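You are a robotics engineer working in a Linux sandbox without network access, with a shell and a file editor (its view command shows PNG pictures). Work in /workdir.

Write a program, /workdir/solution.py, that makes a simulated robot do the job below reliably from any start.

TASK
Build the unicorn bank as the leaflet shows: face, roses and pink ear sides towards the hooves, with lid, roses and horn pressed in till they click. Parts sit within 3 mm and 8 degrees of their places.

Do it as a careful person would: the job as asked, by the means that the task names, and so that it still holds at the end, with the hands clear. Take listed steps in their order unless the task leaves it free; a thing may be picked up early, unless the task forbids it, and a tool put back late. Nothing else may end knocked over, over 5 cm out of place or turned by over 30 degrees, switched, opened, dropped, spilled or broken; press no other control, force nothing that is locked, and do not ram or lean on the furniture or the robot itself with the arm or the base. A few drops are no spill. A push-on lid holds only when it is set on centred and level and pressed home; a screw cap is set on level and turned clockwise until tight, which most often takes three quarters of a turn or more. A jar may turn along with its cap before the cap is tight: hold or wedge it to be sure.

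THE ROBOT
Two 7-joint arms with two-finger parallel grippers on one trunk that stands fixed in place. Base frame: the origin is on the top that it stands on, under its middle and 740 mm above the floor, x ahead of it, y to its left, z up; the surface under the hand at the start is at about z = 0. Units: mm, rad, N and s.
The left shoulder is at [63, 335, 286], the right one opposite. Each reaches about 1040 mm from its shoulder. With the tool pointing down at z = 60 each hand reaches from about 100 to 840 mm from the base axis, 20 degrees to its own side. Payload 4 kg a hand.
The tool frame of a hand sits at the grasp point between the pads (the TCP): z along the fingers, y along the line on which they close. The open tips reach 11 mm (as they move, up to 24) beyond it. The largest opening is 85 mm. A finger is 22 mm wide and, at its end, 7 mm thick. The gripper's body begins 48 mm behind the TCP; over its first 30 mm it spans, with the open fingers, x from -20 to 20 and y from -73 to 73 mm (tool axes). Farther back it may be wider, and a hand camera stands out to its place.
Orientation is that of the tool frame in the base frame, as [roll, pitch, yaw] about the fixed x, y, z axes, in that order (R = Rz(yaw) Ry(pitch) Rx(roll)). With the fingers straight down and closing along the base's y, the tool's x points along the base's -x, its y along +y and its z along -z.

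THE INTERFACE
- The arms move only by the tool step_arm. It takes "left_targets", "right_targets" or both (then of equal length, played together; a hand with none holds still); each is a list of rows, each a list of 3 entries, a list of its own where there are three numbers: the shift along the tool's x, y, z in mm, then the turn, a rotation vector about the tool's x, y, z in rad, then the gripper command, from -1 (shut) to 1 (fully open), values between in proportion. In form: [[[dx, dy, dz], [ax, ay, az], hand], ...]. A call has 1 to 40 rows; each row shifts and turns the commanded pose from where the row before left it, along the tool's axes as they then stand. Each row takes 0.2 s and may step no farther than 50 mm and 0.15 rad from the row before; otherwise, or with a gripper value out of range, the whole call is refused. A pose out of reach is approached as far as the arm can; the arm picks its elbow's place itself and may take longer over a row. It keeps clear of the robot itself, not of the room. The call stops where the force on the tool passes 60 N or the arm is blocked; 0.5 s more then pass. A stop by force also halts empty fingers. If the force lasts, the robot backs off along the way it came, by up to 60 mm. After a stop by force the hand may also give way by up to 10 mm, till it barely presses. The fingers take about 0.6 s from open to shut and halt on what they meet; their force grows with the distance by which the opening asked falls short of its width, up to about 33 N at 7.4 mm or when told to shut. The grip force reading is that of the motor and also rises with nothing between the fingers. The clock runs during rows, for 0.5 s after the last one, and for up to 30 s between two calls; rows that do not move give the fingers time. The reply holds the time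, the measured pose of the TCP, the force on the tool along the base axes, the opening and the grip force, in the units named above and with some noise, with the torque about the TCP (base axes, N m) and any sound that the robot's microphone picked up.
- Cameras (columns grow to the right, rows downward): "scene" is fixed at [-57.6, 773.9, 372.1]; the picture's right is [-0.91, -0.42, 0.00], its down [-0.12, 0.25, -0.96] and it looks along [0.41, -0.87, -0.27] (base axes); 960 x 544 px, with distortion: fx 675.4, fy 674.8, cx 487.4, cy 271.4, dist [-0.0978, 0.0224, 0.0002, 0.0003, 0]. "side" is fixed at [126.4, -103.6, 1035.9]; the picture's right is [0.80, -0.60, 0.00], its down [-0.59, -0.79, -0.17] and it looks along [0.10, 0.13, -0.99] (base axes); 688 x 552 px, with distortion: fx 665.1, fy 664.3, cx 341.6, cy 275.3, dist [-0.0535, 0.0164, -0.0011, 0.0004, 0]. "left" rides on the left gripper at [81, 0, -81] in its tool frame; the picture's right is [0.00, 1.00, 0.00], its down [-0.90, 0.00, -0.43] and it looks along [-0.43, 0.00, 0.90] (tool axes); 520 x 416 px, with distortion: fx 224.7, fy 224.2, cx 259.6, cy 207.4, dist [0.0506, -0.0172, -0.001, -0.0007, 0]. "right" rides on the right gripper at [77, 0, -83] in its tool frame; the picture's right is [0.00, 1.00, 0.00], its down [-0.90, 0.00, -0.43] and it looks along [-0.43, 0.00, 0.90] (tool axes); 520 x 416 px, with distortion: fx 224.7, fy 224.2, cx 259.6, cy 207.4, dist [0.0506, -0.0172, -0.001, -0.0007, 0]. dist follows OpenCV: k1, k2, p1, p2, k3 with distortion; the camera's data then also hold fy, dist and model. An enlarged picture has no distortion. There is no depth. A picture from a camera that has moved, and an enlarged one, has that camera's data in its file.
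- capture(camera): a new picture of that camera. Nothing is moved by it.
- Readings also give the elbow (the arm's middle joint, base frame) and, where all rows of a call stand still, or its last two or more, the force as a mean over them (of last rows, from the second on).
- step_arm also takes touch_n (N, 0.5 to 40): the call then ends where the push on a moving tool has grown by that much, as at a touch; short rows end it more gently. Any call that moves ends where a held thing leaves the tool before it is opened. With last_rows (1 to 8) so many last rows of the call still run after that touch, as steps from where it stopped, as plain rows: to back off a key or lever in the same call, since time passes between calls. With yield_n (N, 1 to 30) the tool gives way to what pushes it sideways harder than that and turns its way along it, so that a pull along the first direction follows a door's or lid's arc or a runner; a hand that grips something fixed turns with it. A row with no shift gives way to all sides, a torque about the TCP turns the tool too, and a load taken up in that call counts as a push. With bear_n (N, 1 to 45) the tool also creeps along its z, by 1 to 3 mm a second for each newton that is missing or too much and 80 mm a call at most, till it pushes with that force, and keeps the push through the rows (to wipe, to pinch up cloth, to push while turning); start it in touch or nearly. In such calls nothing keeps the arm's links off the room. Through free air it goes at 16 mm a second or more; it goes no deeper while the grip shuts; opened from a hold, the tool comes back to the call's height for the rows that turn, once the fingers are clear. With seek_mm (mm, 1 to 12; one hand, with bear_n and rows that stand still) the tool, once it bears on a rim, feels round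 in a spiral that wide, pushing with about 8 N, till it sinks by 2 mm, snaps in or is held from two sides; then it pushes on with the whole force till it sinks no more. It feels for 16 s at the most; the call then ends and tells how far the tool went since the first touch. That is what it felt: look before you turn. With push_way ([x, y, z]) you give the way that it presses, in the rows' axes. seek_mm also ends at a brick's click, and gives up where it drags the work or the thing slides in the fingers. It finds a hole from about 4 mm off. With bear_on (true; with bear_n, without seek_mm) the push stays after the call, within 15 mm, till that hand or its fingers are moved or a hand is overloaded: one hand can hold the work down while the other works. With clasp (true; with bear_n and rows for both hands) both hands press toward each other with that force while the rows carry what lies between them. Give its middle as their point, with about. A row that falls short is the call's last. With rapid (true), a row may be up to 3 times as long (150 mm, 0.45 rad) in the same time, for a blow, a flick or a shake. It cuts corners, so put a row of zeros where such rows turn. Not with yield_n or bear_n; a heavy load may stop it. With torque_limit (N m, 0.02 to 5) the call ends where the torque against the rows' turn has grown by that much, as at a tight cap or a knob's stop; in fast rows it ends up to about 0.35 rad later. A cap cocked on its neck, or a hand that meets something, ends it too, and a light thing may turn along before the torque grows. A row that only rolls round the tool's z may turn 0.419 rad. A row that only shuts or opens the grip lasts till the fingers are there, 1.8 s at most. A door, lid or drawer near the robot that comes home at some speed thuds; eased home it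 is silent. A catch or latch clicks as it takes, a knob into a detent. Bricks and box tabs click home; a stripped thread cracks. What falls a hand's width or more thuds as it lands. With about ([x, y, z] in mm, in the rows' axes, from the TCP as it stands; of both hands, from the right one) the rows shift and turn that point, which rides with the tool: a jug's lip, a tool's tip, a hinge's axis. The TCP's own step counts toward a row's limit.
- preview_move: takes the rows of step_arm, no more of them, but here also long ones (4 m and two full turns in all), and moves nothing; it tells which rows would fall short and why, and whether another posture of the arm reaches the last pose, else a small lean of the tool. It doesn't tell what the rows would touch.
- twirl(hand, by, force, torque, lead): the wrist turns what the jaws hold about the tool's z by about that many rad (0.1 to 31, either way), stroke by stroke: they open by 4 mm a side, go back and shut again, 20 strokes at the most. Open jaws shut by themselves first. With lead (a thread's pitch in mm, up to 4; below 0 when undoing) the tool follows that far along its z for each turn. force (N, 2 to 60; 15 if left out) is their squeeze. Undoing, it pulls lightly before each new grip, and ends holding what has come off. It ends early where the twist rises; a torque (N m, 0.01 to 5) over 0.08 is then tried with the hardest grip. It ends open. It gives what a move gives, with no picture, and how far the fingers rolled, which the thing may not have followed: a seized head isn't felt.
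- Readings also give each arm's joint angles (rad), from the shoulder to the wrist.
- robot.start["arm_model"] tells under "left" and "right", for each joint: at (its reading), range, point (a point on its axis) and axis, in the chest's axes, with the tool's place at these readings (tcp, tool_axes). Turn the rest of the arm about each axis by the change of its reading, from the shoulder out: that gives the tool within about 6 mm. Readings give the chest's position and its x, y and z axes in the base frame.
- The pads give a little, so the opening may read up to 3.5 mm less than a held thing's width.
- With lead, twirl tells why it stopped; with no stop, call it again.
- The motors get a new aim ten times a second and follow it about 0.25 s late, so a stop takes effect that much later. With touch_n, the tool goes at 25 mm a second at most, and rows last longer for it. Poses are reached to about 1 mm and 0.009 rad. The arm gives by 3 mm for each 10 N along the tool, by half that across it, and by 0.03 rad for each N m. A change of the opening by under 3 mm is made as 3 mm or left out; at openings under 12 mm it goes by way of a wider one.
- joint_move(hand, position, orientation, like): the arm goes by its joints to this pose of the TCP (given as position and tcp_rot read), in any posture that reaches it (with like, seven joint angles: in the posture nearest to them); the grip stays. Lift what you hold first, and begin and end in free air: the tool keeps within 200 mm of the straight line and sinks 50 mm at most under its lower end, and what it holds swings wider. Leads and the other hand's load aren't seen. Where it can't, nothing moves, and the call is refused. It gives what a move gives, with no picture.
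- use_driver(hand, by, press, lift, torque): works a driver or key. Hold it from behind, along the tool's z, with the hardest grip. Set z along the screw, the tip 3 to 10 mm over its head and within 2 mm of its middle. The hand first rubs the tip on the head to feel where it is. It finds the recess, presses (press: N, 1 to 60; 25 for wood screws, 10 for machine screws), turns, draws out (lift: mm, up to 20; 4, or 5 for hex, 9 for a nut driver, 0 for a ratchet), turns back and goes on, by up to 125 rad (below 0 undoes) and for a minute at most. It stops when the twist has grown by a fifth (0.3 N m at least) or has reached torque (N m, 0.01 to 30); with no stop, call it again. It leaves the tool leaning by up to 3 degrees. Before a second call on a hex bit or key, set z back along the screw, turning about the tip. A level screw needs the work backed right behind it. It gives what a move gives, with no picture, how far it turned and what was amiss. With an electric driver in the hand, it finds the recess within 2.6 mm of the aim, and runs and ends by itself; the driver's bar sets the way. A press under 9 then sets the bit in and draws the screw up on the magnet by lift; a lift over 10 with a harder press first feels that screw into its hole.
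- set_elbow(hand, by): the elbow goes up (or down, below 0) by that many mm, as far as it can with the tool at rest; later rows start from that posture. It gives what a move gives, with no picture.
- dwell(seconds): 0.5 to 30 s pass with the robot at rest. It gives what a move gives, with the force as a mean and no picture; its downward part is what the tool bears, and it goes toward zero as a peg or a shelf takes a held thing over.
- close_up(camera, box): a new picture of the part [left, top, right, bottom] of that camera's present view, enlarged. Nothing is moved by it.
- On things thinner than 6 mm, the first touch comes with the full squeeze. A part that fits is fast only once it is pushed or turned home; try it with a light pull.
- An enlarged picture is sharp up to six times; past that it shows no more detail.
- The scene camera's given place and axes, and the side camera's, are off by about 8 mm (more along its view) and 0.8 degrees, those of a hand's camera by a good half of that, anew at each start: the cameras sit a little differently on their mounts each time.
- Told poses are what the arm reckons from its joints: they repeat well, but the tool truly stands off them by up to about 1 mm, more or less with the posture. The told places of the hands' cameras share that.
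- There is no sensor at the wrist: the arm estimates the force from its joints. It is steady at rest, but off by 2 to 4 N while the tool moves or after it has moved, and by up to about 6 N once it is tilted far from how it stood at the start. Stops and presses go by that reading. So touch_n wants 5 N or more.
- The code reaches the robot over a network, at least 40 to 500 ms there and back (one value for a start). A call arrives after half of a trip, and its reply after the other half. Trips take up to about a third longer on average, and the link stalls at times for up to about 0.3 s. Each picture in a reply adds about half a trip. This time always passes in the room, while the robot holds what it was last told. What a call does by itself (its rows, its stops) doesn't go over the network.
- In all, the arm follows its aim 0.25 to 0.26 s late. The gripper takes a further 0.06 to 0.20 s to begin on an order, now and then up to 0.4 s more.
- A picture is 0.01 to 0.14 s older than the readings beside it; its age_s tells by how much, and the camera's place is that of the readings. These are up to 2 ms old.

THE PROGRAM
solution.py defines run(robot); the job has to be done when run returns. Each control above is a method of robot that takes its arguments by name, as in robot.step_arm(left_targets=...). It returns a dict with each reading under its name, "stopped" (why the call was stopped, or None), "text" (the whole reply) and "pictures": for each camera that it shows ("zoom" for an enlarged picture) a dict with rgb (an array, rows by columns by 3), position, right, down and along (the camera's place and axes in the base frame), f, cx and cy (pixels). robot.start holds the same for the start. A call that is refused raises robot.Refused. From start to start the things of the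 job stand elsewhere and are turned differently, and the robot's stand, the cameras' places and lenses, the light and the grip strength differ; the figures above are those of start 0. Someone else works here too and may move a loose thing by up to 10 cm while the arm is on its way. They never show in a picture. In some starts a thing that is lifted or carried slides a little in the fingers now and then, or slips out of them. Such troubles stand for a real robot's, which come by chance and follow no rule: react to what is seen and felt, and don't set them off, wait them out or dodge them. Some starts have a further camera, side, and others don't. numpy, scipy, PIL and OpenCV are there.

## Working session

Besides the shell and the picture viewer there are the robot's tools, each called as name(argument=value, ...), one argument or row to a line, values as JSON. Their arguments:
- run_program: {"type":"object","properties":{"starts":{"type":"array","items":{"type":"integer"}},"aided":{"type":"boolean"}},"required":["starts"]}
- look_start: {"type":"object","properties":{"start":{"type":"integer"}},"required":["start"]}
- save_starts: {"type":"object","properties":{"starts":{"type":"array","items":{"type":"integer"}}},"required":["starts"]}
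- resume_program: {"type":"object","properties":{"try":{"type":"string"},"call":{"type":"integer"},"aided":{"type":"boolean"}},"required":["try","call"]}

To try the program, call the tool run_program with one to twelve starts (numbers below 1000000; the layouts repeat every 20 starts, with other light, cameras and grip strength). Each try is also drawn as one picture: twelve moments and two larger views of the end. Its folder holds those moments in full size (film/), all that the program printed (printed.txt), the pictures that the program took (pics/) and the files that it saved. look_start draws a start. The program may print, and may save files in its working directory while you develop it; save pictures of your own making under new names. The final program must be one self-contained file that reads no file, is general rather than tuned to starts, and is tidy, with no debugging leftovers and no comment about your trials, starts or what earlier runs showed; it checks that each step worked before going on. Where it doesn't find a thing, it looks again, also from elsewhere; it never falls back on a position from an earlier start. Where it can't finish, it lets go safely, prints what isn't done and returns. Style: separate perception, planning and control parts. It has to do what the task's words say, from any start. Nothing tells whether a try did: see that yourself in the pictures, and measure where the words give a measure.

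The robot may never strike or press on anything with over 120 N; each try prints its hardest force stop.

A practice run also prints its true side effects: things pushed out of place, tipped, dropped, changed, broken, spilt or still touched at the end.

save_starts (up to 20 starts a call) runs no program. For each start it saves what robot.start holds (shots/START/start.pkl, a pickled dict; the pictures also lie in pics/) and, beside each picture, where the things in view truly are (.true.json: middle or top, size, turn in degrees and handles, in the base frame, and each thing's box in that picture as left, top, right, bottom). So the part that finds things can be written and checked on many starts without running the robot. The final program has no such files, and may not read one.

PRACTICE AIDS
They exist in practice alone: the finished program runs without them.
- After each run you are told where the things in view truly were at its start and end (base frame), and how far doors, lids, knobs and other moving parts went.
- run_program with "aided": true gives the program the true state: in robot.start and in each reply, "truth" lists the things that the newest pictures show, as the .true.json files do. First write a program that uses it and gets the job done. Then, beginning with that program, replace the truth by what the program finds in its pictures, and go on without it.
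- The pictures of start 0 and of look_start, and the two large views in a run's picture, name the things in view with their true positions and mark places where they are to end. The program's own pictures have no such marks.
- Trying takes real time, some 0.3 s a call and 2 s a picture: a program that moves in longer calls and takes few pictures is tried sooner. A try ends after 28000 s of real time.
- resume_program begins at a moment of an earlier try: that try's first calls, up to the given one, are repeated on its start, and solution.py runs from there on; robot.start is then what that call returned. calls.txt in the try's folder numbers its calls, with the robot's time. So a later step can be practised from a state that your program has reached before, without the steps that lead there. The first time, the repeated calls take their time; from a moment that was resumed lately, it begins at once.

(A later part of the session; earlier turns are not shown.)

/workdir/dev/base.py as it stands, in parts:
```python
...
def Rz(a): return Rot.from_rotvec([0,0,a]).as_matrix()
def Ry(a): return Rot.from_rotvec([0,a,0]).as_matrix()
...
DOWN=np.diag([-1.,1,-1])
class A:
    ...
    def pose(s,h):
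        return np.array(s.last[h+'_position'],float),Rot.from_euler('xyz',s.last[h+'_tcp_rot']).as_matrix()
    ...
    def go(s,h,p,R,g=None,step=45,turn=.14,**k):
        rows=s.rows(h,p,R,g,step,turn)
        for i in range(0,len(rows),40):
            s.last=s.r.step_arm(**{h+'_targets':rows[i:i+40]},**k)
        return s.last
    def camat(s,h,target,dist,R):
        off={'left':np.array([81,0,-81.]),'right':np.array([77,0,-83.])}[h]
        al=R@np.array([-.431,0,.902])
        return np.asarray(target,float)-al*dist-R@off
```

```bash
cd /workdir; ls -R runs/002_start17 | head -60; cat runs/002_start17/calls.txt; head -30 runs/002_start17/printed.txt
```

```text
runs/002_start17:
calls.txt
film
film.png
pics
printed.txt
solution.py

runs/002_start17/film:
00_0s.png
01_0s.png
02_0s.png
03_7s.png
04_7s.png
05_7s.png
06_7s.png
07_7s.png
08_7s.png
09_7s.png
10_7s.png
11_7s.png

runs/002_start17/pics:
000_left.json
000_left.png
000_right.json
000_right.png
000_scene.json
000_scene.png
000_side.json
000_side.png
003_right.json
003_right.png
004_zoom.json
004_zoom.png
007_zoom.json
007_zoom.png
008_zoom.json
008_zoom.png
009_zoom.json
009_zoom.png
010_zoom.json
010_zoom.png
1 1.2 s step_arm
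2 3.6 s step_arm
3 3.7 s capture
4 3.8 s close_up
5 6.8 s step_arm
6 6.9 s close_up
7 7.0 s close_up
8 7.2 s close_up
9 7.3 s close_up
time: 1.2
left_position: [329.4, 300.4, 329.5]
left_tcp_rot: [3.14, 0.007, -3.14]
left_wrist_force: [2.1, -0.8, -1.0]
left_torque: [0.14, 0.39, 0.02]
left_grip_width: 85.1
left_finger_force: 0.1
left_joint angles: [-1.206, 0.562, -1.977, 1.848, 0.518, 1.539, 2.288]
left_elbow: [124.9, 539.9, 645.1]
right_position: [362.6, -100.2, 336.6]
right_tcp_rot: [3.142, 0.0, 3.141]
right_wrist_force: [-0.2, 0.1, -0.1]
right_torque: [0.0, -0.04, -0.03]
right_grip_width: 85.1
right_finger_force: 0.0
right_joint angles: [0.372, 0.187, -0.337, 1.567, 0.061, 1.398, 2.429]
right_elbow: [133.0, -308.1, 700.0]
left joints allow a turn about the tool's z of: [1.396, -6.109]
chest position: [-0.0, 0.0, 285.8]
chest axes: [[1.0, 0.0, 0.0], [0.0, 1.0, 0.0], [0.0, 0.0, 1.0]]
dict_keys(['stopped', 'text', 'time', 'left_position', 'left_tcp_rot', 'left_wrist_force', 'left_torque', 'left_grip_width', 'left_finger_force', 'left_joint angles', 'left_elbow', 'right_position', 'right_tcp_rot', 'right_wrist_force', 'right_torque', 'right_grip_width', 'right_finger_force', 'right_joint angles', 'right_elbow', "left joints allow a turn about the tool's z of", 'chest position', 'chest axes', 'pictures']) [] 1.149991750717163
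time: 3.6
left_position: [329.8, 300.2, 329.6]
left_tcp_rot: [-3.141, 0.0, 3.142]
left_wrist_force: [2.1, -0.8, -1.0]
left_torque: [0.18, 0.37, 0.02]
left_grip_width: 85.1
left_finger_force: 0.0
left_joint angles: [-1.199, 0.565, -1.97, 1.843, 0.517, 1.543, 2.29]
left_elbow: [126.9, 539.9, 644.1]
```

```bash
cd /workdir; python3 -c "
import cv2,numpy as np
p='runs/002_start17/pics/'
I=[cv2.imread(p+f'{n:03d}_zoom.png') for n in (7,8,9,10)]
cv2.imwrite('dev/v.png',np.vstack([np.hstack(I[:2]),np.hstack(I[2:])]))
a=cv2.imread(p+'003_right.png')[::-1,::-1];b=cv2.imread(p+'004_zoom.png')[::-1,::-1][:416]
cv2.imwrite('dev/v2.png',np.hstack([a,b]))
"
```

```text
(no output)
```

View /workdir/dev/v.png

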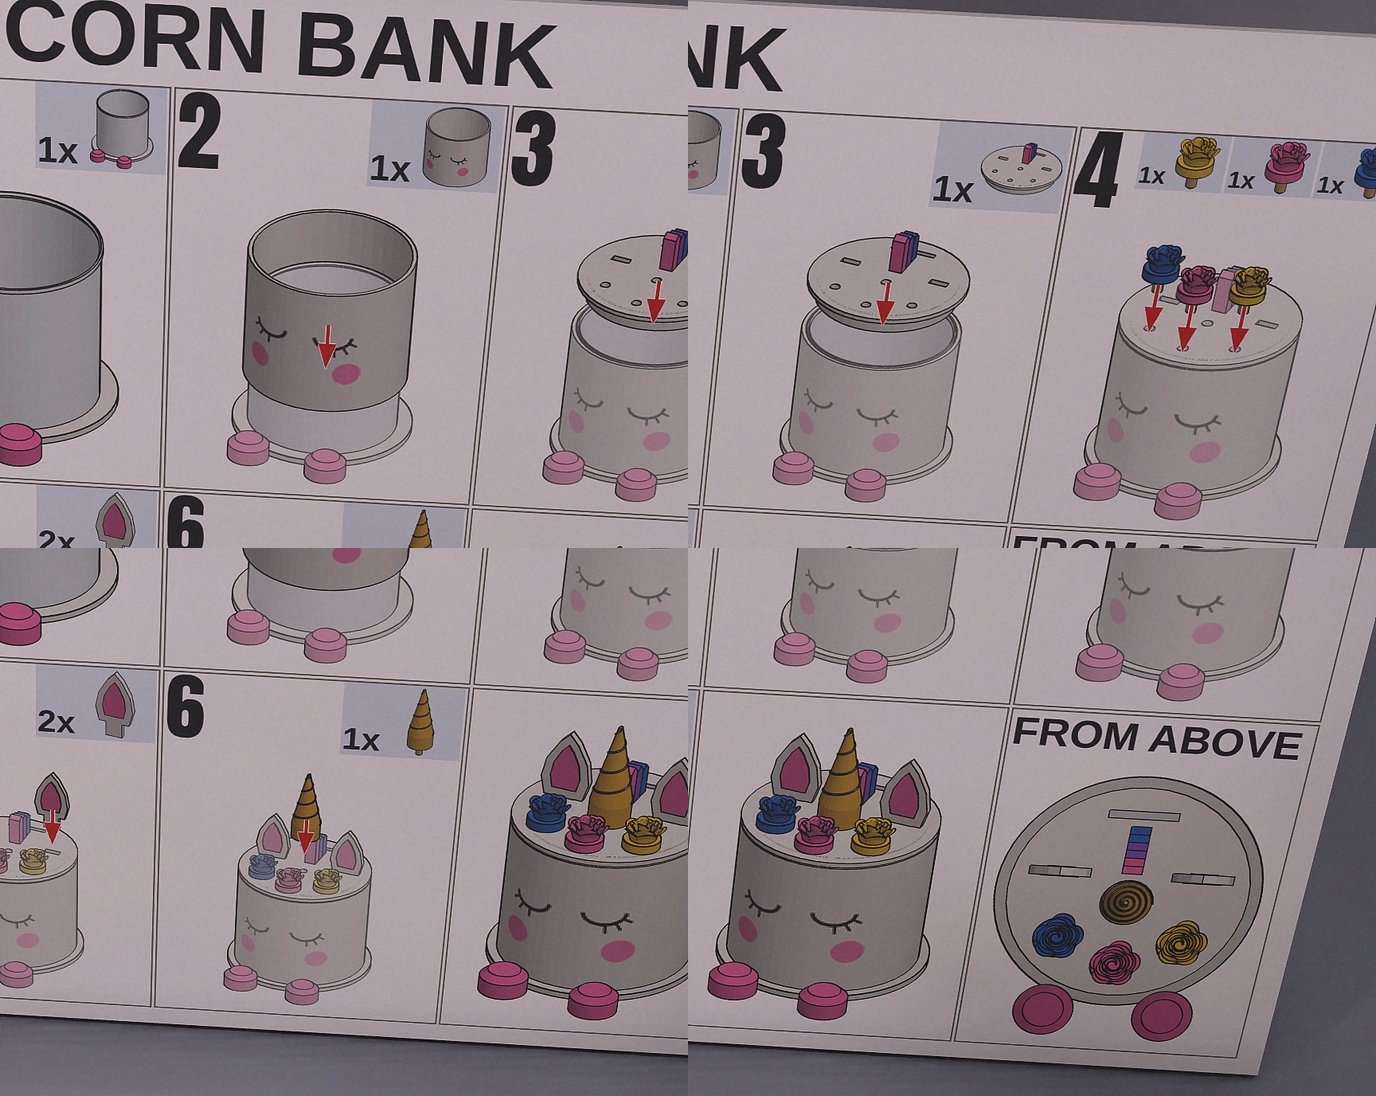

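View /workdir/dev/v2.png

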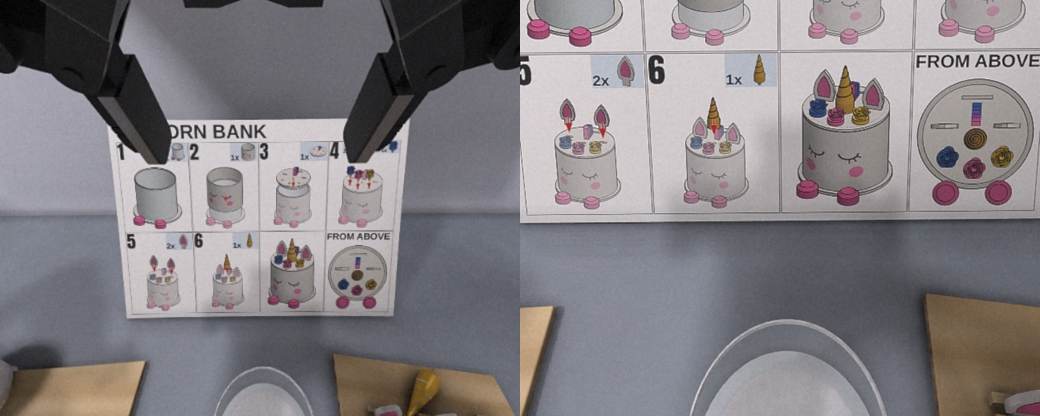

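```bash
cd /workdir; cat > dev/leaf.py <<'E'
import json,glob,pickle,cv2,numpy as np
def proj(c,P):
    d=P-c['position']; x=d@c['right'];y=d@c['down'];z=d@c['along']
    x=x/z;y=y/z;r2=x*x+y*y;k=c['dist'];f=1+k[0]*r2+k[1]*r2*r2
    return np.stack([c['cx']+c['f']*x*f,c['cy']+c['fy']*y*f],-1)
rows=[]
for s in range(20):
    T={}
    for f in glob.glob(f'shots/{s}/pics/*.true.json'):
        for t in json.load(open(f))['things']: T[t['name']]=t
    d=pickle.load(open(f'shots/{s}/start.pkl','rb'))
    L=T['leaflet']; a=np.radians(L['yaw']); ex=np.array([np.cos(a),np.sin(a),0]); ey=np.array([-np.sin(a),np.cos(a),0])
    o=np.array(L['centre']);o[2]=0; o=o-ey*96
    up=ey*np.cos(1.05)+np.array([0,0,np.sin(1.05)])
    u,v=np.meshgrid(np.linspace(0,220,220),np.linspace(140,-5,145))
    P=o+u[...,None]*ex+v[...,None]*up
    ims=[]
    for cam in ('side','scene'):
        c=d['pictures'][cam]; m=proj(c,P).astype(np.float32)
        ims.append(cv2.remap(c['rgb'][...,::-1],m[...,0],m[...,1],cv2.INTER_CUBIC))
    im=np.hstack(ims).copy(); cv2.putText(im,str(s),(2,14),0,.5,(0,255,0),1); rows.append(im)
cv2.imwrite('dev/v.png',np.vstack([np.hstack(rows[i:i+4]) for i in range(0,20,4)]))
E
python3 dev/leaf.py
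```

```text
(no output)
```

View /workdir/dev/v.png

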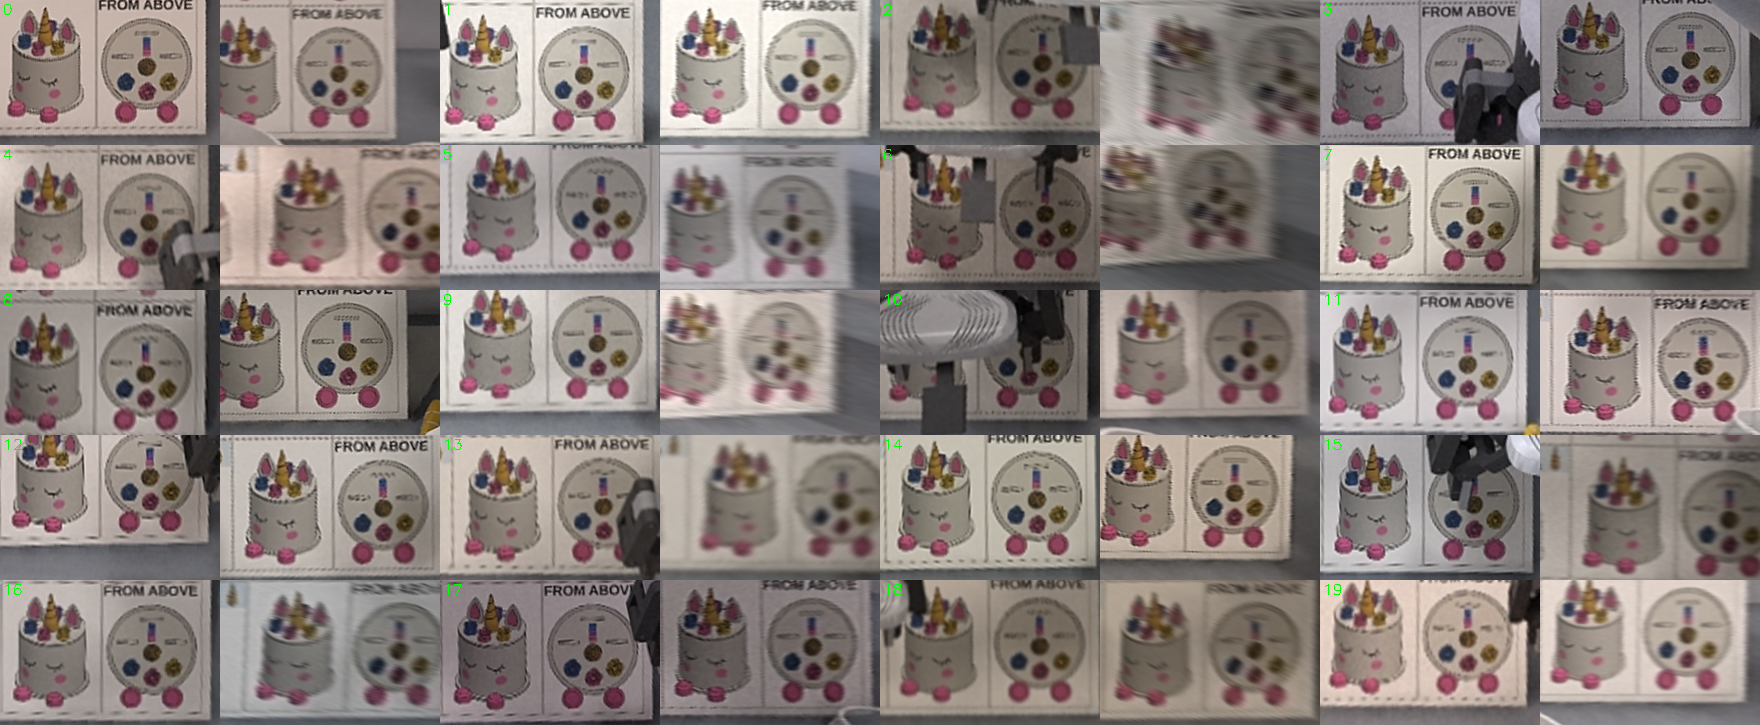

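```bash
cd /workdir; cat >> dev/base.py <<'E'
def proj(c,P):
    d=np.asarray(P,float)-c['position']; x=d@c['right'];y=d@c['down'];z=d@c['along']
    x=x/z;y=y/z
    if 'dist' in c:
        r2=x*x+y*y;k=c['dist'];f=1+k[0]*r2+k[1]*r2*r2
        x,y=x*f+2*k[2]*x*y+k[3]*(r2+2*x*x),y*f+k[2]*(r2+2*y*y)+2*k[3]*x*y
    return np.stack([c['cx']+c['f']*x,c['cy']+c.get('fy',c['f'])*y],-1)
def zoom(a,h,P,rad):
    p,R=a.pose(h); c=dict(a.r.start['pictures'][h]); 
    p0=np.array(a.r.start[h+'_position']);R0=Rot.from_euler('xyz',a.r.start[h+'_tcp_rot']).as_matrix()
    c['position']=p+R@R0.T@(c['position']-p0)
    for k in('right','down','along'): c[k]=R@R0.T@c[k]
    u=proj(c,P); r=rad*c['f']/((np.asarray(P)-c['position'])@c['along'])
    b=[max(0,u[0]-1.25*r),max(0,u[1]-r),min(520,u[0]+1.25*r),min(416,u[1]+r)]
    return a.r.close_up(camera=h,box=[int(round(x)) for x in b])
E
cat dev/base.py > solution.py; cat >> solution.py <<'E'
def run(robot):
    a=A(robot)
    print(robot.start['truth'])
    VERT=Ry(0.446)@DOWN
    def view(h,P,R,d,rad):
        r=a.go(h,a.camat(h,P,d,R),R)
        a.last=robot.dwell(seconds=0.5)
        r=zoom(a,h,P,rad); print(P,r['text'])
        return r
    a.go('right',[360,-200,330],DOWN)
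    view('left',[236,336,25],VERT,220,55)
    view('left',[236,336,25],Rz(-1.57)@Ry(-.3)@DOWN,240,55)
    view('left',[373,451,60],DOWN,270,80)
    view('left',[373,451,60],Rz(1.2)@Ry(-.3)@DOWN,270,80)
    view('left',[331,85,45],VERT,260,80)
    view('left',[331,85,45],Rz(-1.2)@Ry(-.4)@DOWN,270,80)
    view('left',[179,213,10],VERT,200,25)
    view('left',[179,213,10],Rz(-1.2)@DOWN,180,25)
    a.go('left',[360,300,330],DOWN)
    view('right',[206,-14,10],VERT,200,25)
    view('right',[350,-90,20],VERT,220,75)
    view('right',[350,-90,20],Ry(-.45)@DOWN,220,75)
    view('right',[270,-100,20],VERT,220,75)
    r=view('right',[350,-90,20],Rz(1.4)@Ry(-.3)@DOWN,240,75)
    print(r.get('truth'))
E
```

```text
(no output)
```

run_program(
  starts=[17],
  aided=true,
)

```text
start 17: the program ran to its end; ended at 52 s after 41 calls; force stops 0; side effects: none; picture: runs/003_start17/film.png
truly, at the start (base frame, mm): bank cup middle [331.0, 85.0, 45.0], turned -88.0 degrees; face sleeve middle [373.0, 451.0, 49.0], turned -26.0 degrees; foam ear middle [361.0, -50.0, 35.0], turned -97.0 degrees; foam ear middle [354.0, -105.0, 35.0], turned -97.0 degrees; maned bank lid middle [236.0, 336.0, 28.0], turned -158.0 degrees; peg rose middle [179.0, 213.0, 10.0], turned -10.0 degrees; peg rose middle [206.0, -14.0, 10.0], turned 62.0 degrees; peg rose middle [323.0, -46.0, 19.0], turned -52.0 degrees; peg horn middle [382.0, -105.0, 17.0], turned 130.0 degrees; bank first parts board middle [314.0, 339.0, 5.0], turned -87.0 degrees; bank second parts board middle [314.0, -100.0, 11.0], turned -97.0 degrees; leaflet middle [575.0, 89.0, 133.0], turned -90.0 degrees
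truly, at the end (base frame, mm): bank cup middle [331.0, 85.0, 45.0], turned -88.0 degrees; face sleeve middle [373.0, 451.0, 49.0], turned -26.0 degrees; foam ear middle [361.0, -50.0, 35.0], turned -97.0 degrees; foam ear middle [354.0, -105.0, 35.0], turned -97.0 degrees; maned bank lid middle [236.0, 336.0, 28.0], turned -158.0 degrees; peg rose middle [179.0, 213.0, 10.0], turned -10.0 degrees; peg rose middle [206.0, -14.0, 10.0], turned 62.0 degrees; peg rose middle [323.0, -46.0, 19.0], turned -52.0 degrees; peg horn middle [382.0, -105.0, 17.0], turned 130.0 degrees; bank second parts board middle [314.0, -100.0, 11.0], turned -97.0 degrees; bank first parts board middle [314.0, 339.0, 5.0], turned -87.0 degrees; leaflet middle [575.0, 89.0, 133.0], turned -90.0 degrees
-90.0, 'tilt': 0, 'foot_top_z': [0.0, 265.0]}]
[236, 336, 25] 3.71 times; it has an f, cx and cy of its own
[236, 336, 25] 4.01 times; it has an f, cx and cy of its own
[373, 451, 60] 3.14 times; it has an f, cx and cy of its own
[373, 451, 60] 3.13 times; it has an f, cx and cy of its own
[331, 85, 45] 3.01 times; it has an f, cx and cy of its own
[331, 85, 45] 3.12 times; it has an f, cx and cy of its own
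[179, 213, 10] 7.33 times; it has an f, cx and cy of its own
[179, 213, 10] 6.83 times; it has an f, cx and cy of its own
[206, -14, 10] 7.30 times; it has an f, cx and cy of its own
[350, -90, 20] 2.72 times; it has an f, cx and cy of its own
[350, -90, 20] 2.72 times; it has an f, cx and cy of its own
[270, -100, 20] 2.74 times; it has an f, cx and cy of its own
[350, -90, 20] 2.98 times; it has an f, cx and cy of its own
[{'name': 'bank cup', 'centre': [331.0, 85.0, 45.0], 'size': [108.0, 124.0, 90.0], 'yaw': -88.0, 'tilt': 0, 'foot_top_z': [0.0, 90.0]}, {'name': 'face sleeve', 'centre': [373.0, 451.0, 49.0], 'size': [98.0, 98.0, 85.0], 'yaw': -26.0, 'tilt': 8, 'foot_top_z': [-1.0, 98.0]}, {'name': 'foam ear', 'centre': [361.0, -50.0, 35.0], 'size': [25.0, 4.0, 51.0], 'yaw': -97.0, 'tilt': 0, 'foot_top_z': [9.0, 60.0]}, {'name': 'foam ear', 'centre': [354.0, -105.0, 35.0], 'size': [25.0, 4.0, 51.0], 'yaw': -97.0, 'tilt': 0, 'foot_top_z': [9.0, 60.0]}, {'name': 'maned bank lid', 'centre': [236.0, 336.0, 28.0], 'size': [98.0, 98.0, 38.0], 'yaw': -158.0, 'tilt': 0, 'foot_top_z': [9.0, 47.0]}, {'name': 'peg rose', 'centre': [179.0, 213.0, 10.0], 'size': [22.0, 21.0, 27.0], 'yaw': -10.0, 'tilt': 86, 'foot_top_z': [-2.0, 21.0]}, {'name': 'peg rose', 'centre': [206.0, -14.0, 10.0], 'size': [22.0, 21.0, 27.0], 'yaw': 62.0, 'tilt': 86, 'foot_top_z': [-2.0, 21.0]}, {'name': 'peg rose', 'centre': [323.0, -46.0, 19.0], 'size': [22.0, 21.0, 27.0], 'yaw': -52.0, 'tilt': 86, 'foot_top_z': [7.0, 30.0]}, {'name': 'peg horn', 'centre': [382.0, -105.0, 17.0], 'size': [21.0, 21.0, 70.0], 'yaw': 130.0, 'tilt': 102, 'foot_top_z': [0.0, 34.0]}, {'name': 'bank second parts board', 'centre': [314.0, -100.0, 11.0], 'size': [200.0, 200.0, 21.0], 'yaw': -97.0, 'tilt': 0, 'foot_top_z': [0.0, 21.0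]}, {'name': 'bank first parts board', 'centre': [314.0, 339.0, 5.0], 'size': [200.0, 200.0, 9.0], 'yaw': -87.0, 'tilt': 0, 'foot_top_z': [0.0, 9.0]}, {'name': 'leaflet', 'centre': [575.0, 89.0, 133.0], 'size': [420.0, 193.0, 265.0], 'yaw': -90.0, 'tilt': 0, 'foot_top_z': [0.0, 265.0]}]
```

```bash
cd /workdir; cat > dev/mont.py <<'E'
import sys,glob,cv2,numpy as np
def mont(files,out='dev/v.png',cols=4,size=(520,416),flip=False):
    ims=[]
    for f in files:
        im=cv2.imread(f) if isinstance(f,str) else f
        s=min(size[0]/im.shape[1],size[1]/im.shape[0]); 
        if abs(s-1)>.03: im=cv2.resize(im,None,fx=s,fy=s,interpolation=cv2.INTER_AREA)
        t=np.zeros((size[1],size[0],3),np.uint8); im=im[:size[1],:size[0]]; t[:im.shape[0],:im.shape[1]]=im
        if isinstance(f,str): cv2.putText(t,f.split('/')[-1][:-4],(2,12),0,.45,(0,255,0),1)
        ims.append(t)
    while len(ims)%cols: ims.append(np.zeros_like(ims[0]))
    cv2.imwrite(out,np.vstack([np.hstack(ims[i:i+cols]) for i in range(0,len(ims),cols)]))
if __name__=='__main__':
    cols=int(sys.argv[1]); w=int(sys.argv[2]); mont(sys.argv[3:],cols=cols,size=(w,int(w*.8)))
E
ls runs/003_start17/pics/*zoom.png; python3 dev/mont.py 3 520 $(ls runs/003_start17/pics/*zoom.png | head -6); cp dev/v.png dev/v2.png; python3 dev/mont.py 4 500 $(ls runs/003_start17/pics/*zoom.png | tail -7)
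```

```text
runs/003_start17/pics/004_zoom.png
runs/003_start17/pics/008_zoom.png
runs/003_start17/pics/012_zoom.png
runs/003_start17/pics/015_zoom.png
runs/003_start17/pics/019_zoom.png
runs/003_start17/pics/023_zoom.png
runs/003_start17/pics/026_zoom.png
runs/003_start17/pics/030_zoom.png
runs/003_start17/pics/035_zoom.png
runs/003_start17/pics/038_zoom.png
runs/003_start17/pics/042_zoom.png
runs/003_start17/pics/045_zoom.png
runs/003_start17/pics/049_zoom.png
```

View /workdir/dev/v2.png

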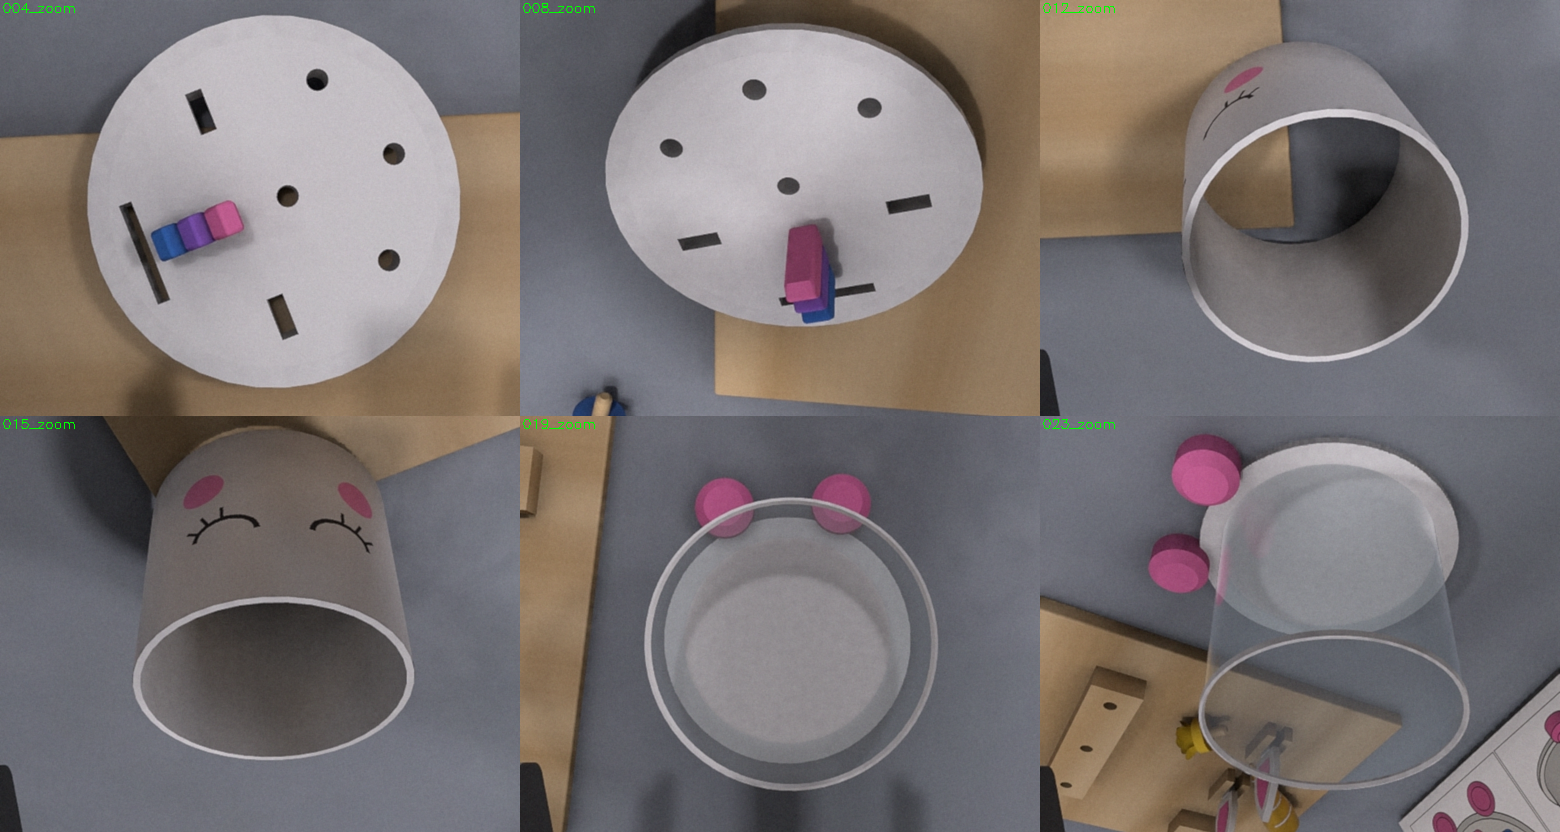

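View /workdir/dev/v.png

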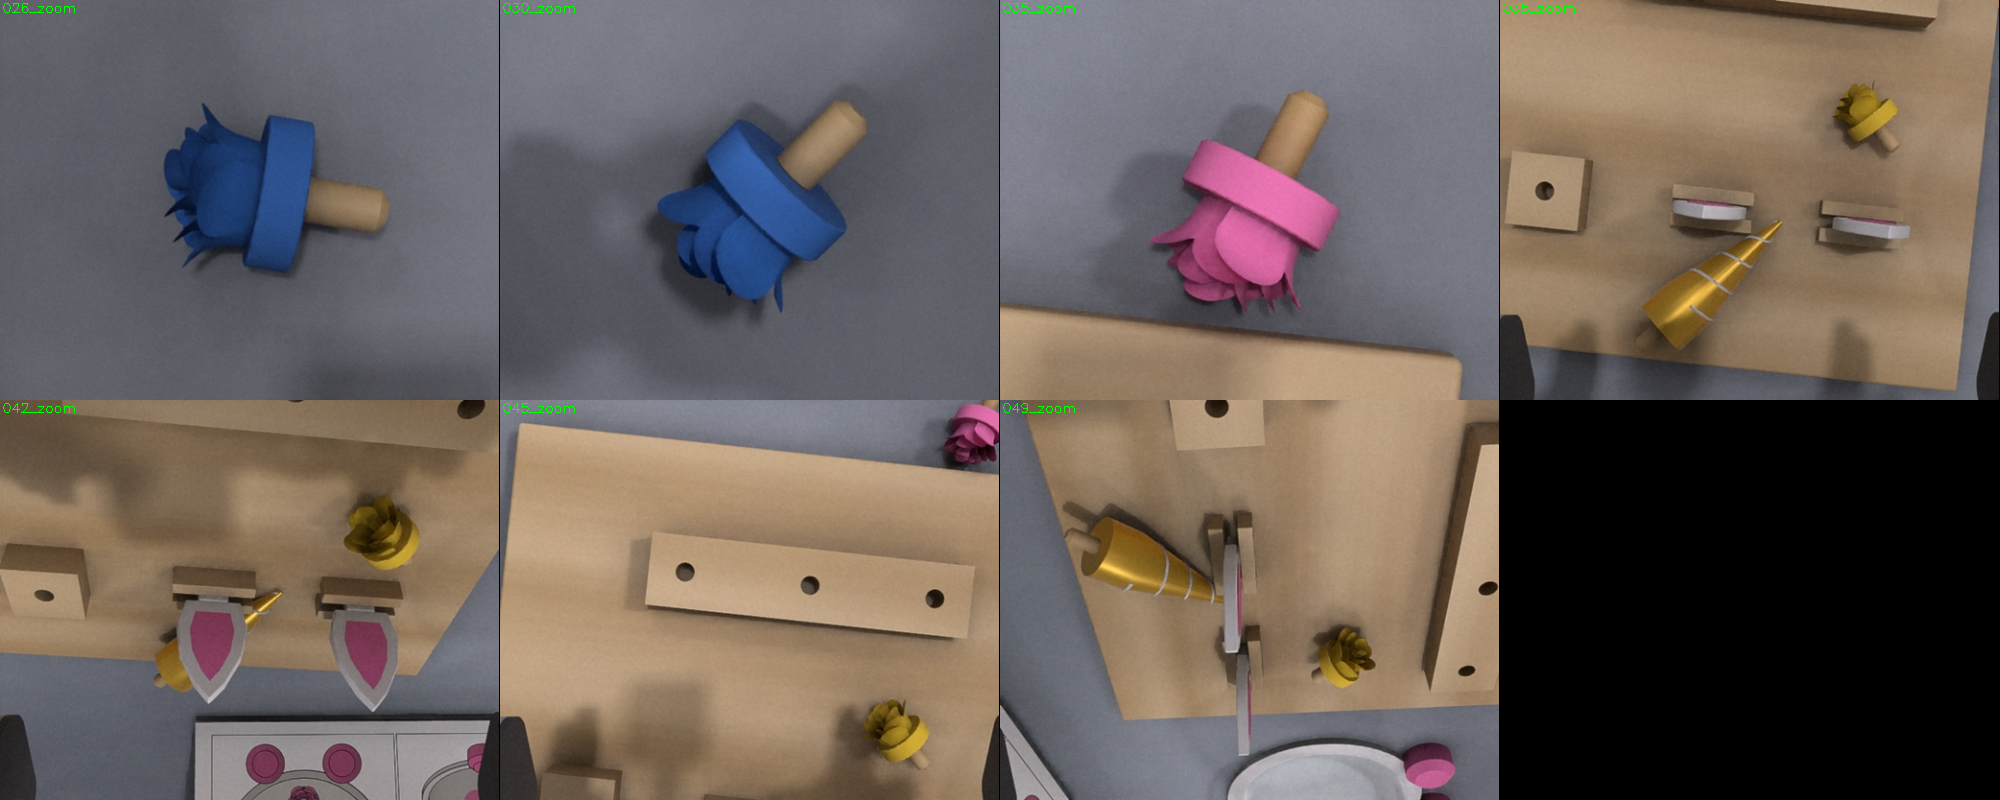

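```bash
cd /workdir; cat dev/base.py > solution.py; cat >> solution.py <<'E'
def run(robot):
    a=A(robot); log=[]
    VERT=Ry(0.446)@DOWN
    def view(tag,h,P,R,d,rad,move=True):
        if move:
            r=a.go(h,a.camat(h,P,d,R),R)
            a.last=robot.dwell(seconds=0.5)
        r=zoom(a,h,P,rad); print(tag,P,r['text'],a.last[h+'_position'],a.last[h+'_joint angles'])
        log.append((tag,h,{k:v for k,v in a.last.items() if k!='pictures'},r['pictures']['zoom']))
        return r
    a.go('right',[360,-300,330],DOWN)
    L=[236,336,25]
    for yaw,t,d in ((0,.446,220),(0,-.2,200),(1.2,0,200),(1.2,.6,260),(2.4,0,200),(3.3,.1,230),(2.0,.2,300),(-.5,0.1,170)):
        view('lid','left',L,Rz(yaw)@Ry(t)@DOWN,d,58)
    C=[331,85,50]
    for yaw,t,d in ((0,.446,260),(-.5,-.3,260),(1.5,0,260),(3.0,0.2,260)):
        view('cup','left',C,Rz(yaw)@Ry(t)@DOWN,d,75)
    S=[373,451,60]
    for yaw,t,d in ((2.4,0,250),(1.1,-.4,260),(0,.446,260)):
        view('sleeve','left',S,Rz(yaw)@Ry(t)@DOWN,d,70)
    # the right gripper, seen from the left hand
    a.go('left',[350,330,330],DOWN)
    G=np.array([330,-60,250.])
    Rl=Rz(-1.57)@Ry(-1.0)@DOWN
    a.go('left',[350,330,330],Rz(-1.0)@DOWN)
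    a.go('right',G,DOWN)
    view('grip','left',G+[-20,0,70],Rl,330,130)
    a.go('right',G,Rz(1.5708)@DOWN); a.last=robot.dwell(seconds=0.5)
    view('grip','left',G+[-20,0,70],Rl,330,130,False)
    for g in (1,0,-.35,-.6,-1):
        a.go('right',G,Rz(1.5708)@DOWN,g=g); a.last=robot.dwell(seconds=1)
        print(g,a.last['right_grip_width'])
        view('finger','left',G+[0,0,25],Rl,330,60,False)
        r=robot.capture(camera='right')
        log.append(('own','right',{k:v for k,v in a.last.items() if k!='pictures'},r['pictures']['right']))
    a.go('right',G,DOWN); a.last=robot.dwell(seconds=0.5)
    view('finger','left',G+[0,0,25],Rl,330,60,False)
    pickle.dump(log,open('log.pkl','wb'))
E
```

```text
(no output)
```

run_program(
  starts=[17],
)

```text
start 17: the program ran to its end; ended at 91 s after 78 calls; force stops 0; side effects: none; picture: runs/004_start17/film.png
truly, at the start (base frame, mm): bank cup middle [331.0, 85.0, 45.0], turned -88.0 degrees; face sleeve middle [373.0, 451.0, 49.0], turned -26.0 degrees; foam ear middle [361.0, -50.0, 35.0], turned -97.0 degrees; foam ear middle [354.0, -105.0, 35.0], turned -97.0 degrees; maned bank lid middle [236.0, 336.0, 28.0], turned -158.0 degrees; peg rose middle [179.0, 213.0, 10.0], turned -10.0 degrees; peg rose middle [206.0, -14.0, 10.0], turned 62.0 degrees; peg rose middle [323.0, -46.0, 19.0], turned -52.0 degrees; peg horn middle [382.0, -105.0, 17.0], turned 130.0 degrees; bank first parts board middle [314.0, 339.0, 5.0], turned -87.0 degrees; bank second parts board middle [314.0, -100.0, 11.0], turned -97.0 degrees; leaflet middle [575.0, 89.0, 133.0], turned -90.0 degrees
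truly, at the end (base frame, mm): bank cup middle [331.0, 85.0, 45.0], turned -88.0 degrees; face sleeve middle [373.0, 451.0, 49.0], turned -26.0 degrees; foam ear middle [361.0, -50.0, 35.0], turned -97.0 degrees; foam ear middle [354.0, -105.0, 35.0], turned -97.0 degrees; maned bank lid middle [236.0, 336.0, 28.0], turned -158.0 degrees; peg rose middle [179.0, 213.0, 10.0], turned -10.0 degrees; peg rose middle [206.0, -14.0, 10.0], turned 62.0 degrees; peg rose middle [323.0, -46.0, 19.0], turned -52.0 degrees; peg horn middle [382.0, -105.0, 17.0], turned 130.0 degrees; bank second parts board middle [314.0, -100.0, 11.0], turned -97.0 degrees; leaflet middle [575.0, 89.0, 133.0], turned -90.0 degrees; bank first parts board middle [314.0, 339.0, 5.0], turned -87.0 degrees
241.7, 334.1, 133.4] [-1.34, 0.344, -1.56, 2.532, 0.585, 0.665, -0.204]
lid [236, 336, 25] 4.80 times; it has an f, cx and cy of its own [240.3, 327.3, 220.7] [-1.658, 0.785, -2.201, 2.365, 0.567, 1.164, 0.286]
lid [236, 336, 25] 2.73 times; it has an f, cx and cy of its own [249.1, 328.4, 96.3] [-0.747, 1.374, -1.976, 2.494, 1.033, 1.665, 1.827]
cup [331, 85, 50] 3.21 times; it has an f, cx and cy of its own [369.1, 84.1, 200.3] [-0.119, 1.25, -1.705, 1.477, 0.812, 1.785, 1.653]
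cup [331, 85, 50] 3.24 times; it has an f, cx and cy of its own [264.9, 121.6, 187.9] [-0.175, 0.918, -1.984, 2.368, 1.136, 1.419, 1.335]
cup [331, 85, 50] 3.22 times; it has an f, cx and cy of its own [328.8, 53.4, 203.7] [-0.045, 0.73, -1.4, 1.829, 0.761, 1.271, 0.065]
cup [331, 85, 50] 3.23 times; it has an f, cx and cy of its own [331.4, 85.0, 206.6] [-0.003, 0.312, -1.038, 2.042, 0.553, 0.874, -1.199]
sleeve [373, 451, 60] 3.32 times; it has an f, cx and cy of its own [392.4, 433.3, 204.8] [-1.227, 0.609, -1.388, 1.941, 0.66, 1.168, 0.323]
sleeve [373, 451, 60] 3.43 times; it has an f, cx and cy of its own [333.4, 372.6, 189.1] [-0.937, 0.52, -1.634, 2.342, 0.998, 1.215, 0.745]
sleeve [373, 451, 60] 3.45 times; it has an f, cx and cy of its own [411.3, 450.3, 212.6] [-0.887, 1.066, -1.485, 1.478, 0.812, 1.92, 2.538]
grip [310. -60. 320.] 2.37 times; it has an f, cx and cy of its own [308.5, 155.9, 385.1] [-0.763, 1.477, -2.63, 2.094, 0.897, 1.363, 3.028]
grip [310. -60. 320.] 2.37 times; it has an f, cx and cy of its own [308.5, 156.0, 385.1] [-0.764, 1.477, -2.63, 2.094, 0.897, 1.363, 3.028]
1 85.1
finger [330. -60. 275.] 5.16 times; it has an f, cx and cy of its own [308.5, 156.0, 385.1] [-0.764, 1.477, -2.63, 2.094, 0.897, 1.363, 3.028]
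0 43.1
finger [330. -60. 275.] 5.16 times; it has an f, cx and cy of its own [308.5, 156.0, 385.1] [-0.764, 1.477, -2.63, 2.094, 0.897, 1.363, 3.028]
-0.35 28.0
finger [330. -60. 275.] 5.16 times; it has an f, cx and cy of its own [308.5, 156.0, 385.1] [-0.764, 1.477, -2.63, 2.094, 0.897, 1.363, 3.028]
-0.6 17.1
finger [330. -60. 275.] 5.16 times; it has an f, cx and cy of its own [308.5, 156.0, 385.1] [-0.764, 1.477, -2.63, 2.094, 0.897, 1.363, 3.028]
-1 0.0
finger [330. -60. 275.] 5.16 times; it has an f, cx and cy of its own [308.5, 156.0, 385.1] [-0.764, 1.477, -2.63, 2.094, 0.897, 1.363, 3.028]
finger [330. -60. 275.] 5.16 times; it has an f, cx and cy of its own [308.5, 156.0, 385.1] [-0.764, 1.477, -2.63, 2.094, 0.897, 1.363, 3.028]
```

```bash
cd /workdir; ls runs/004_start17; python3 -c "
import pickle,sys
sys.path.insert(0,'dev')
from mont import mont
L=pickle.load(open('runs/004_start17/log.pkl','rb'))
ims=[l[3]['rgb'][::-1,::-1,::-1].copy() for l in L if l[0] in('grip','finger')]
own=[l[3]['rgb'][:,:,::-1].copy() for l in L if l[0]=='own']
mont([ims[0],ims[1],ims[2],ims[4],ims[6],ims[7],own[2],own[4]],cols=4,size=(480,384))
"
```

```text
calls.txt
film
film.png
log.pkl
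pics
printed.txt
solution.py
```

View /workdir/dev/v.png

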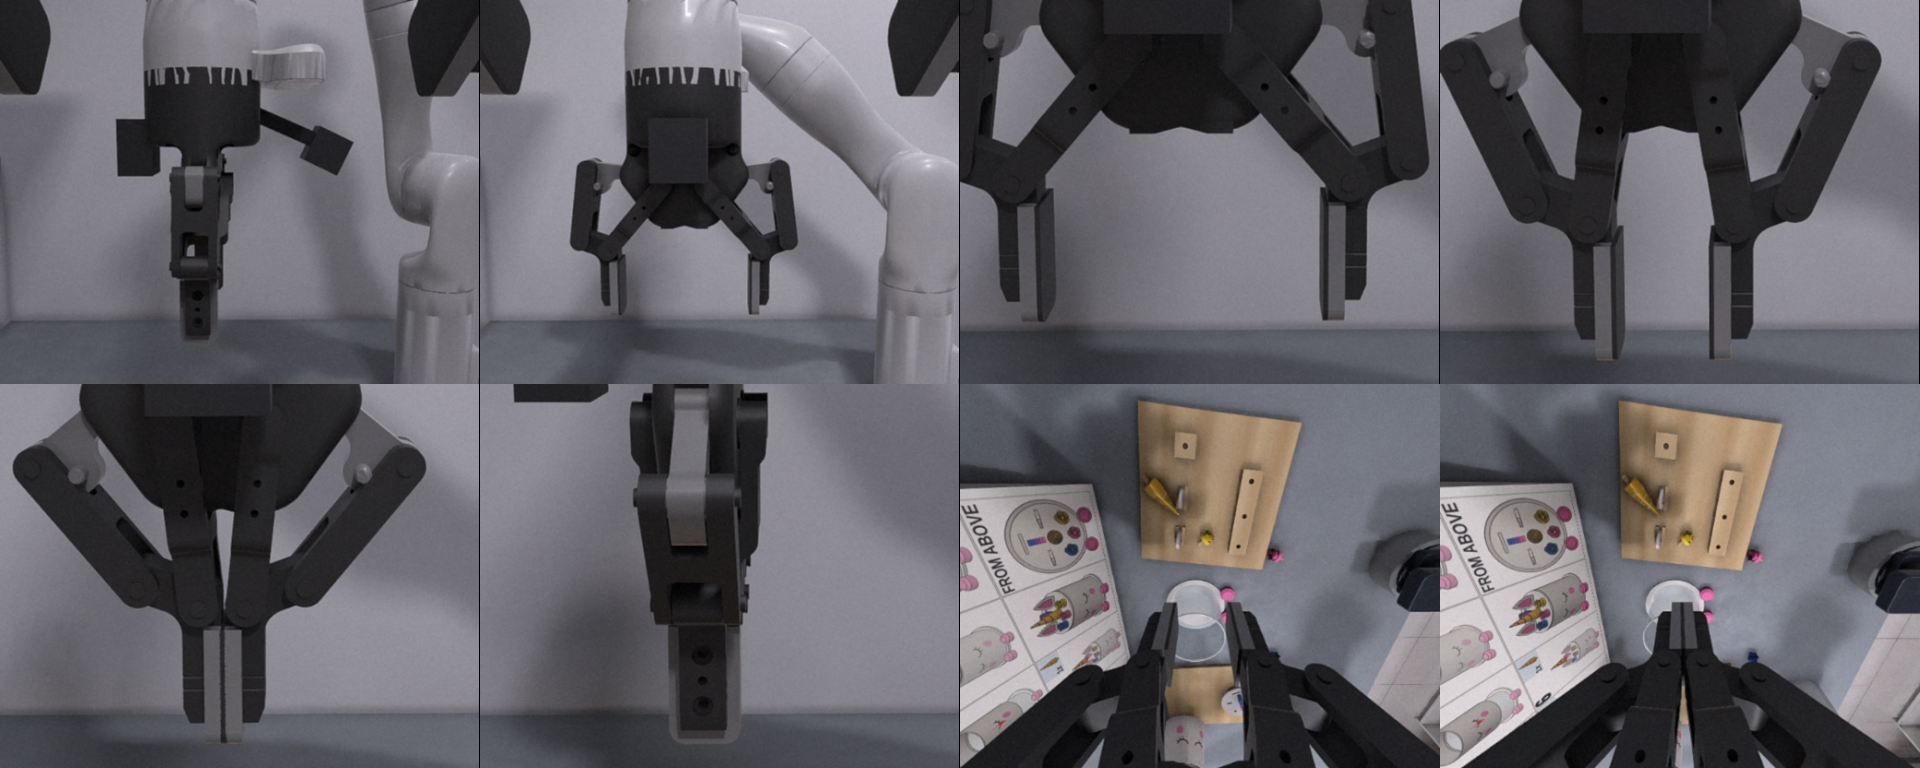

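```bash
cd /workdir; cat > dev/cal0.py <<'E'
import pickle,sys,cv2,numpy as np
sys.path.insert(0,'dev')
from base import *
from scipy.optimize import least_squares
L=pickle.load(open('runs/004_start17/log.pkl','rb'))
def cam(l,x):
    c=l[3]; R=np.array([c['right'],c['down'],c['along']]).T
    u,_,vt=np.linalg.svd(R);R=u@vt
    R2=R@Rot.from_rotvec(x[3:6]).as_matrix()
    return dict(position=c['position']+R@x[:3],right=R2[:,0],down=R2[:,1],along=R2[:,2],f=c['f'],cx=c['cx'],cy=c['cy'])
def hit(c,uv,z):
    uv=np.asarray(uv,float);d=c['along']+((uv[...,0]-c['cx'])/c['f'])[...,None]*c['right']+((uv[...,1]-c['cy'])/c['f'])[...,None]*c['down']
    return c['position']+d*((z-c['position'][2])/d[...,2])[...,None]
def plane(c,rgb,o,ex,ey,half,res):
    g=np.arange(-half,half+1e-6,res);u,v=np.meshgrid(g,g)
    m=proj(c,o+u[...,None]*ex+v[...,None]*ey).astype(np.float32)
    return cv2.remap(rgb,m[...,0],m[...,1],cv2.INTER_CUBIC)
if __name__=='__main__':
    V=[l for l in L if l[0]=='lid']
    a=np.radians(-158);ex=np.array([np.cos(a),np.sin(a),0]);ey=np.array([-np.sin(a),np.cos(a),0])
    obs=[]
    nom=np.array([[0,-4],[0,-34],[-25,-23],[25,-23],[-28,9],[28,9]])
    for i,l in enumerate(V):
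        g=cv2.cvtColor(l[3]['rgb'],cv2.COLOR_RGB2GRAY).astype(np.float32)
        bg=cv2.medianBlur(g.astype(np.uint8),71).astype(np.float32)
        m=((g<bg*.72)&(bg>.8*np.percentile(g,85))).astype(np.uint8)
        n,lab,st,ce=cv2.connectedComponentsWithStats(m)
        c=cam(l,np.zeros(6)); P=hit(c,ce[1:],25)-[236,336,25]; q=np.c_[P@ex,P@ey]
        ok=(st[1:,4]>100)&(st[1:,4]<1300)
        print(i,np.round(q[ok]).tolist())
        best=None
        for k in np.where(ok)[0]:
            sh=q[k]-nom[0]
            if np.linalg.norm(sh)>15: continue
            D=np.linalg.norm(q[:,None]-sh-nom[None],axis=2)+1e3*(~ok)[:,None]
            s=(D.min(0)<4).sum()
            if best is None or s>best[0]: best=(s,D)
        D=best[1]
        for j in range(6):
            if D[:,j].min()<4: obs.append((i,j,ce[1+D[:,j].argmin()]))
    def res(x):
        P=x[6:].reshape(6,3)
        return np.concatenate([proj(cam(V[i],x),P[j])-uv for i,j,uv in obs])
    x0=np.r_[np.zeros(6),(np.array([236,336,25])+nom[:,:1]*ex+nom[:,1:]*ey).ravel()]
    r=least_squares(res,x0,loss='soft_l1');print(len(obs),r.x[:3],np.degrees(r.x[3:6]))
    e=r.fun.reshape(-1,2)
    for i in range(8): print(i,np.round(e[[k for k,o in enumerate(obs) if o[0]==i]].mean(0),2),np.round(e[[k for k,o in enumerate(obs) if o[0]==i]].std(0),2))
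    P=r.x[6:].reshape(6,3)-[236,336,0];print(np.c_[P@ex,P@ey,P[:,2]].round(2))
    np.save('dev/cal17.npy',r.x)
E
python3 dev/cal0.py
```

```text
0 [[26.0, -27.0], [30.0, 5.0], [0.0, -38.0], [0.0, -8.0], [1.0, 33.0], [-25.0, -27.0], [-29.0, 5.0]]
1 [[27.0, -27.0], [31.0, 5.0], [31.0, 36.0], [1.0, -38.0], [1.0, -8.0], [14.0, 32.0], [3.0, 7.0], [-24.0, -27.0], [-27.0, 5.0]]
2 [[34.0, 6.0], [30.0, -25.0], [-2.0, 47.0], [-5.0, 34.0], [4.0, -7.0], [4.0, -37.0], [-8.0, 11.0], [-24.0, 6.0], [-21.0, -25.0]]
3 [[17.0, 36.0], [34.0, 8.0], [31.0, -24.0], [5.0, -5.0], [-24.0, 8.0], [5.0, -35.0], [-21.0, -24.0]]
4 [[-26.0, 15.0], [11.0, 11.0], [32.0, 14.0], [3.0, 2.0], [-22.0, -17.0], [3.0, -28.0], [29.0, -17.0]]
5 [[-7.0, 43.0], [-27.0, 15.0], [11.0, 43.0], [-24.0, -17.0], [12.0, 13.0], [2.0, 2.0], [31.0, 15.0], [2.0, -28.0], [27.0, -17.0]]
6 [[-24.0, 13.0], [6.0, 14.0], [35.0, 13.0], [5.0, 0.0], [-20.0, -18.0], [31.0, -19.0], [5.0, -30.0]]
7 [[24.0, -26.0], [-2.0, -38.0], [28.0, 5.0], [-1.0, -8.0], [-27.0, -26.0]]
47 [-3.2573016   0.23169813  3.29296496] [-0.3813145  -0.35120933  0.41499662]
0 [-0.08  0.21] [0.06 0.1 ]
1 [ 0.36 -0.15] [0.16 0.09]
2 [-0.11  0.74] [0.41 0.96]
3 [ 0.08 -0.07] [0.13 0.08]
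4 [0.14 0.36] [0.18 0.09]
5 [ 0.15 -0.4 ] [0.11 0.05]
6 [-0.18 -0.08] [0.12 0.06]
7 [-0.49 -0.37] [0.08 0.17]
[[  0.41  -3.14  22.48]
 [  0.1  -33.2   22.43]
 [-25.34 -21.41  22.44]
 [ 25.77 -21.93  22.51]
 [-28.5   10.17  22.34]
 [ 29.7    9.55  22.35]]
```

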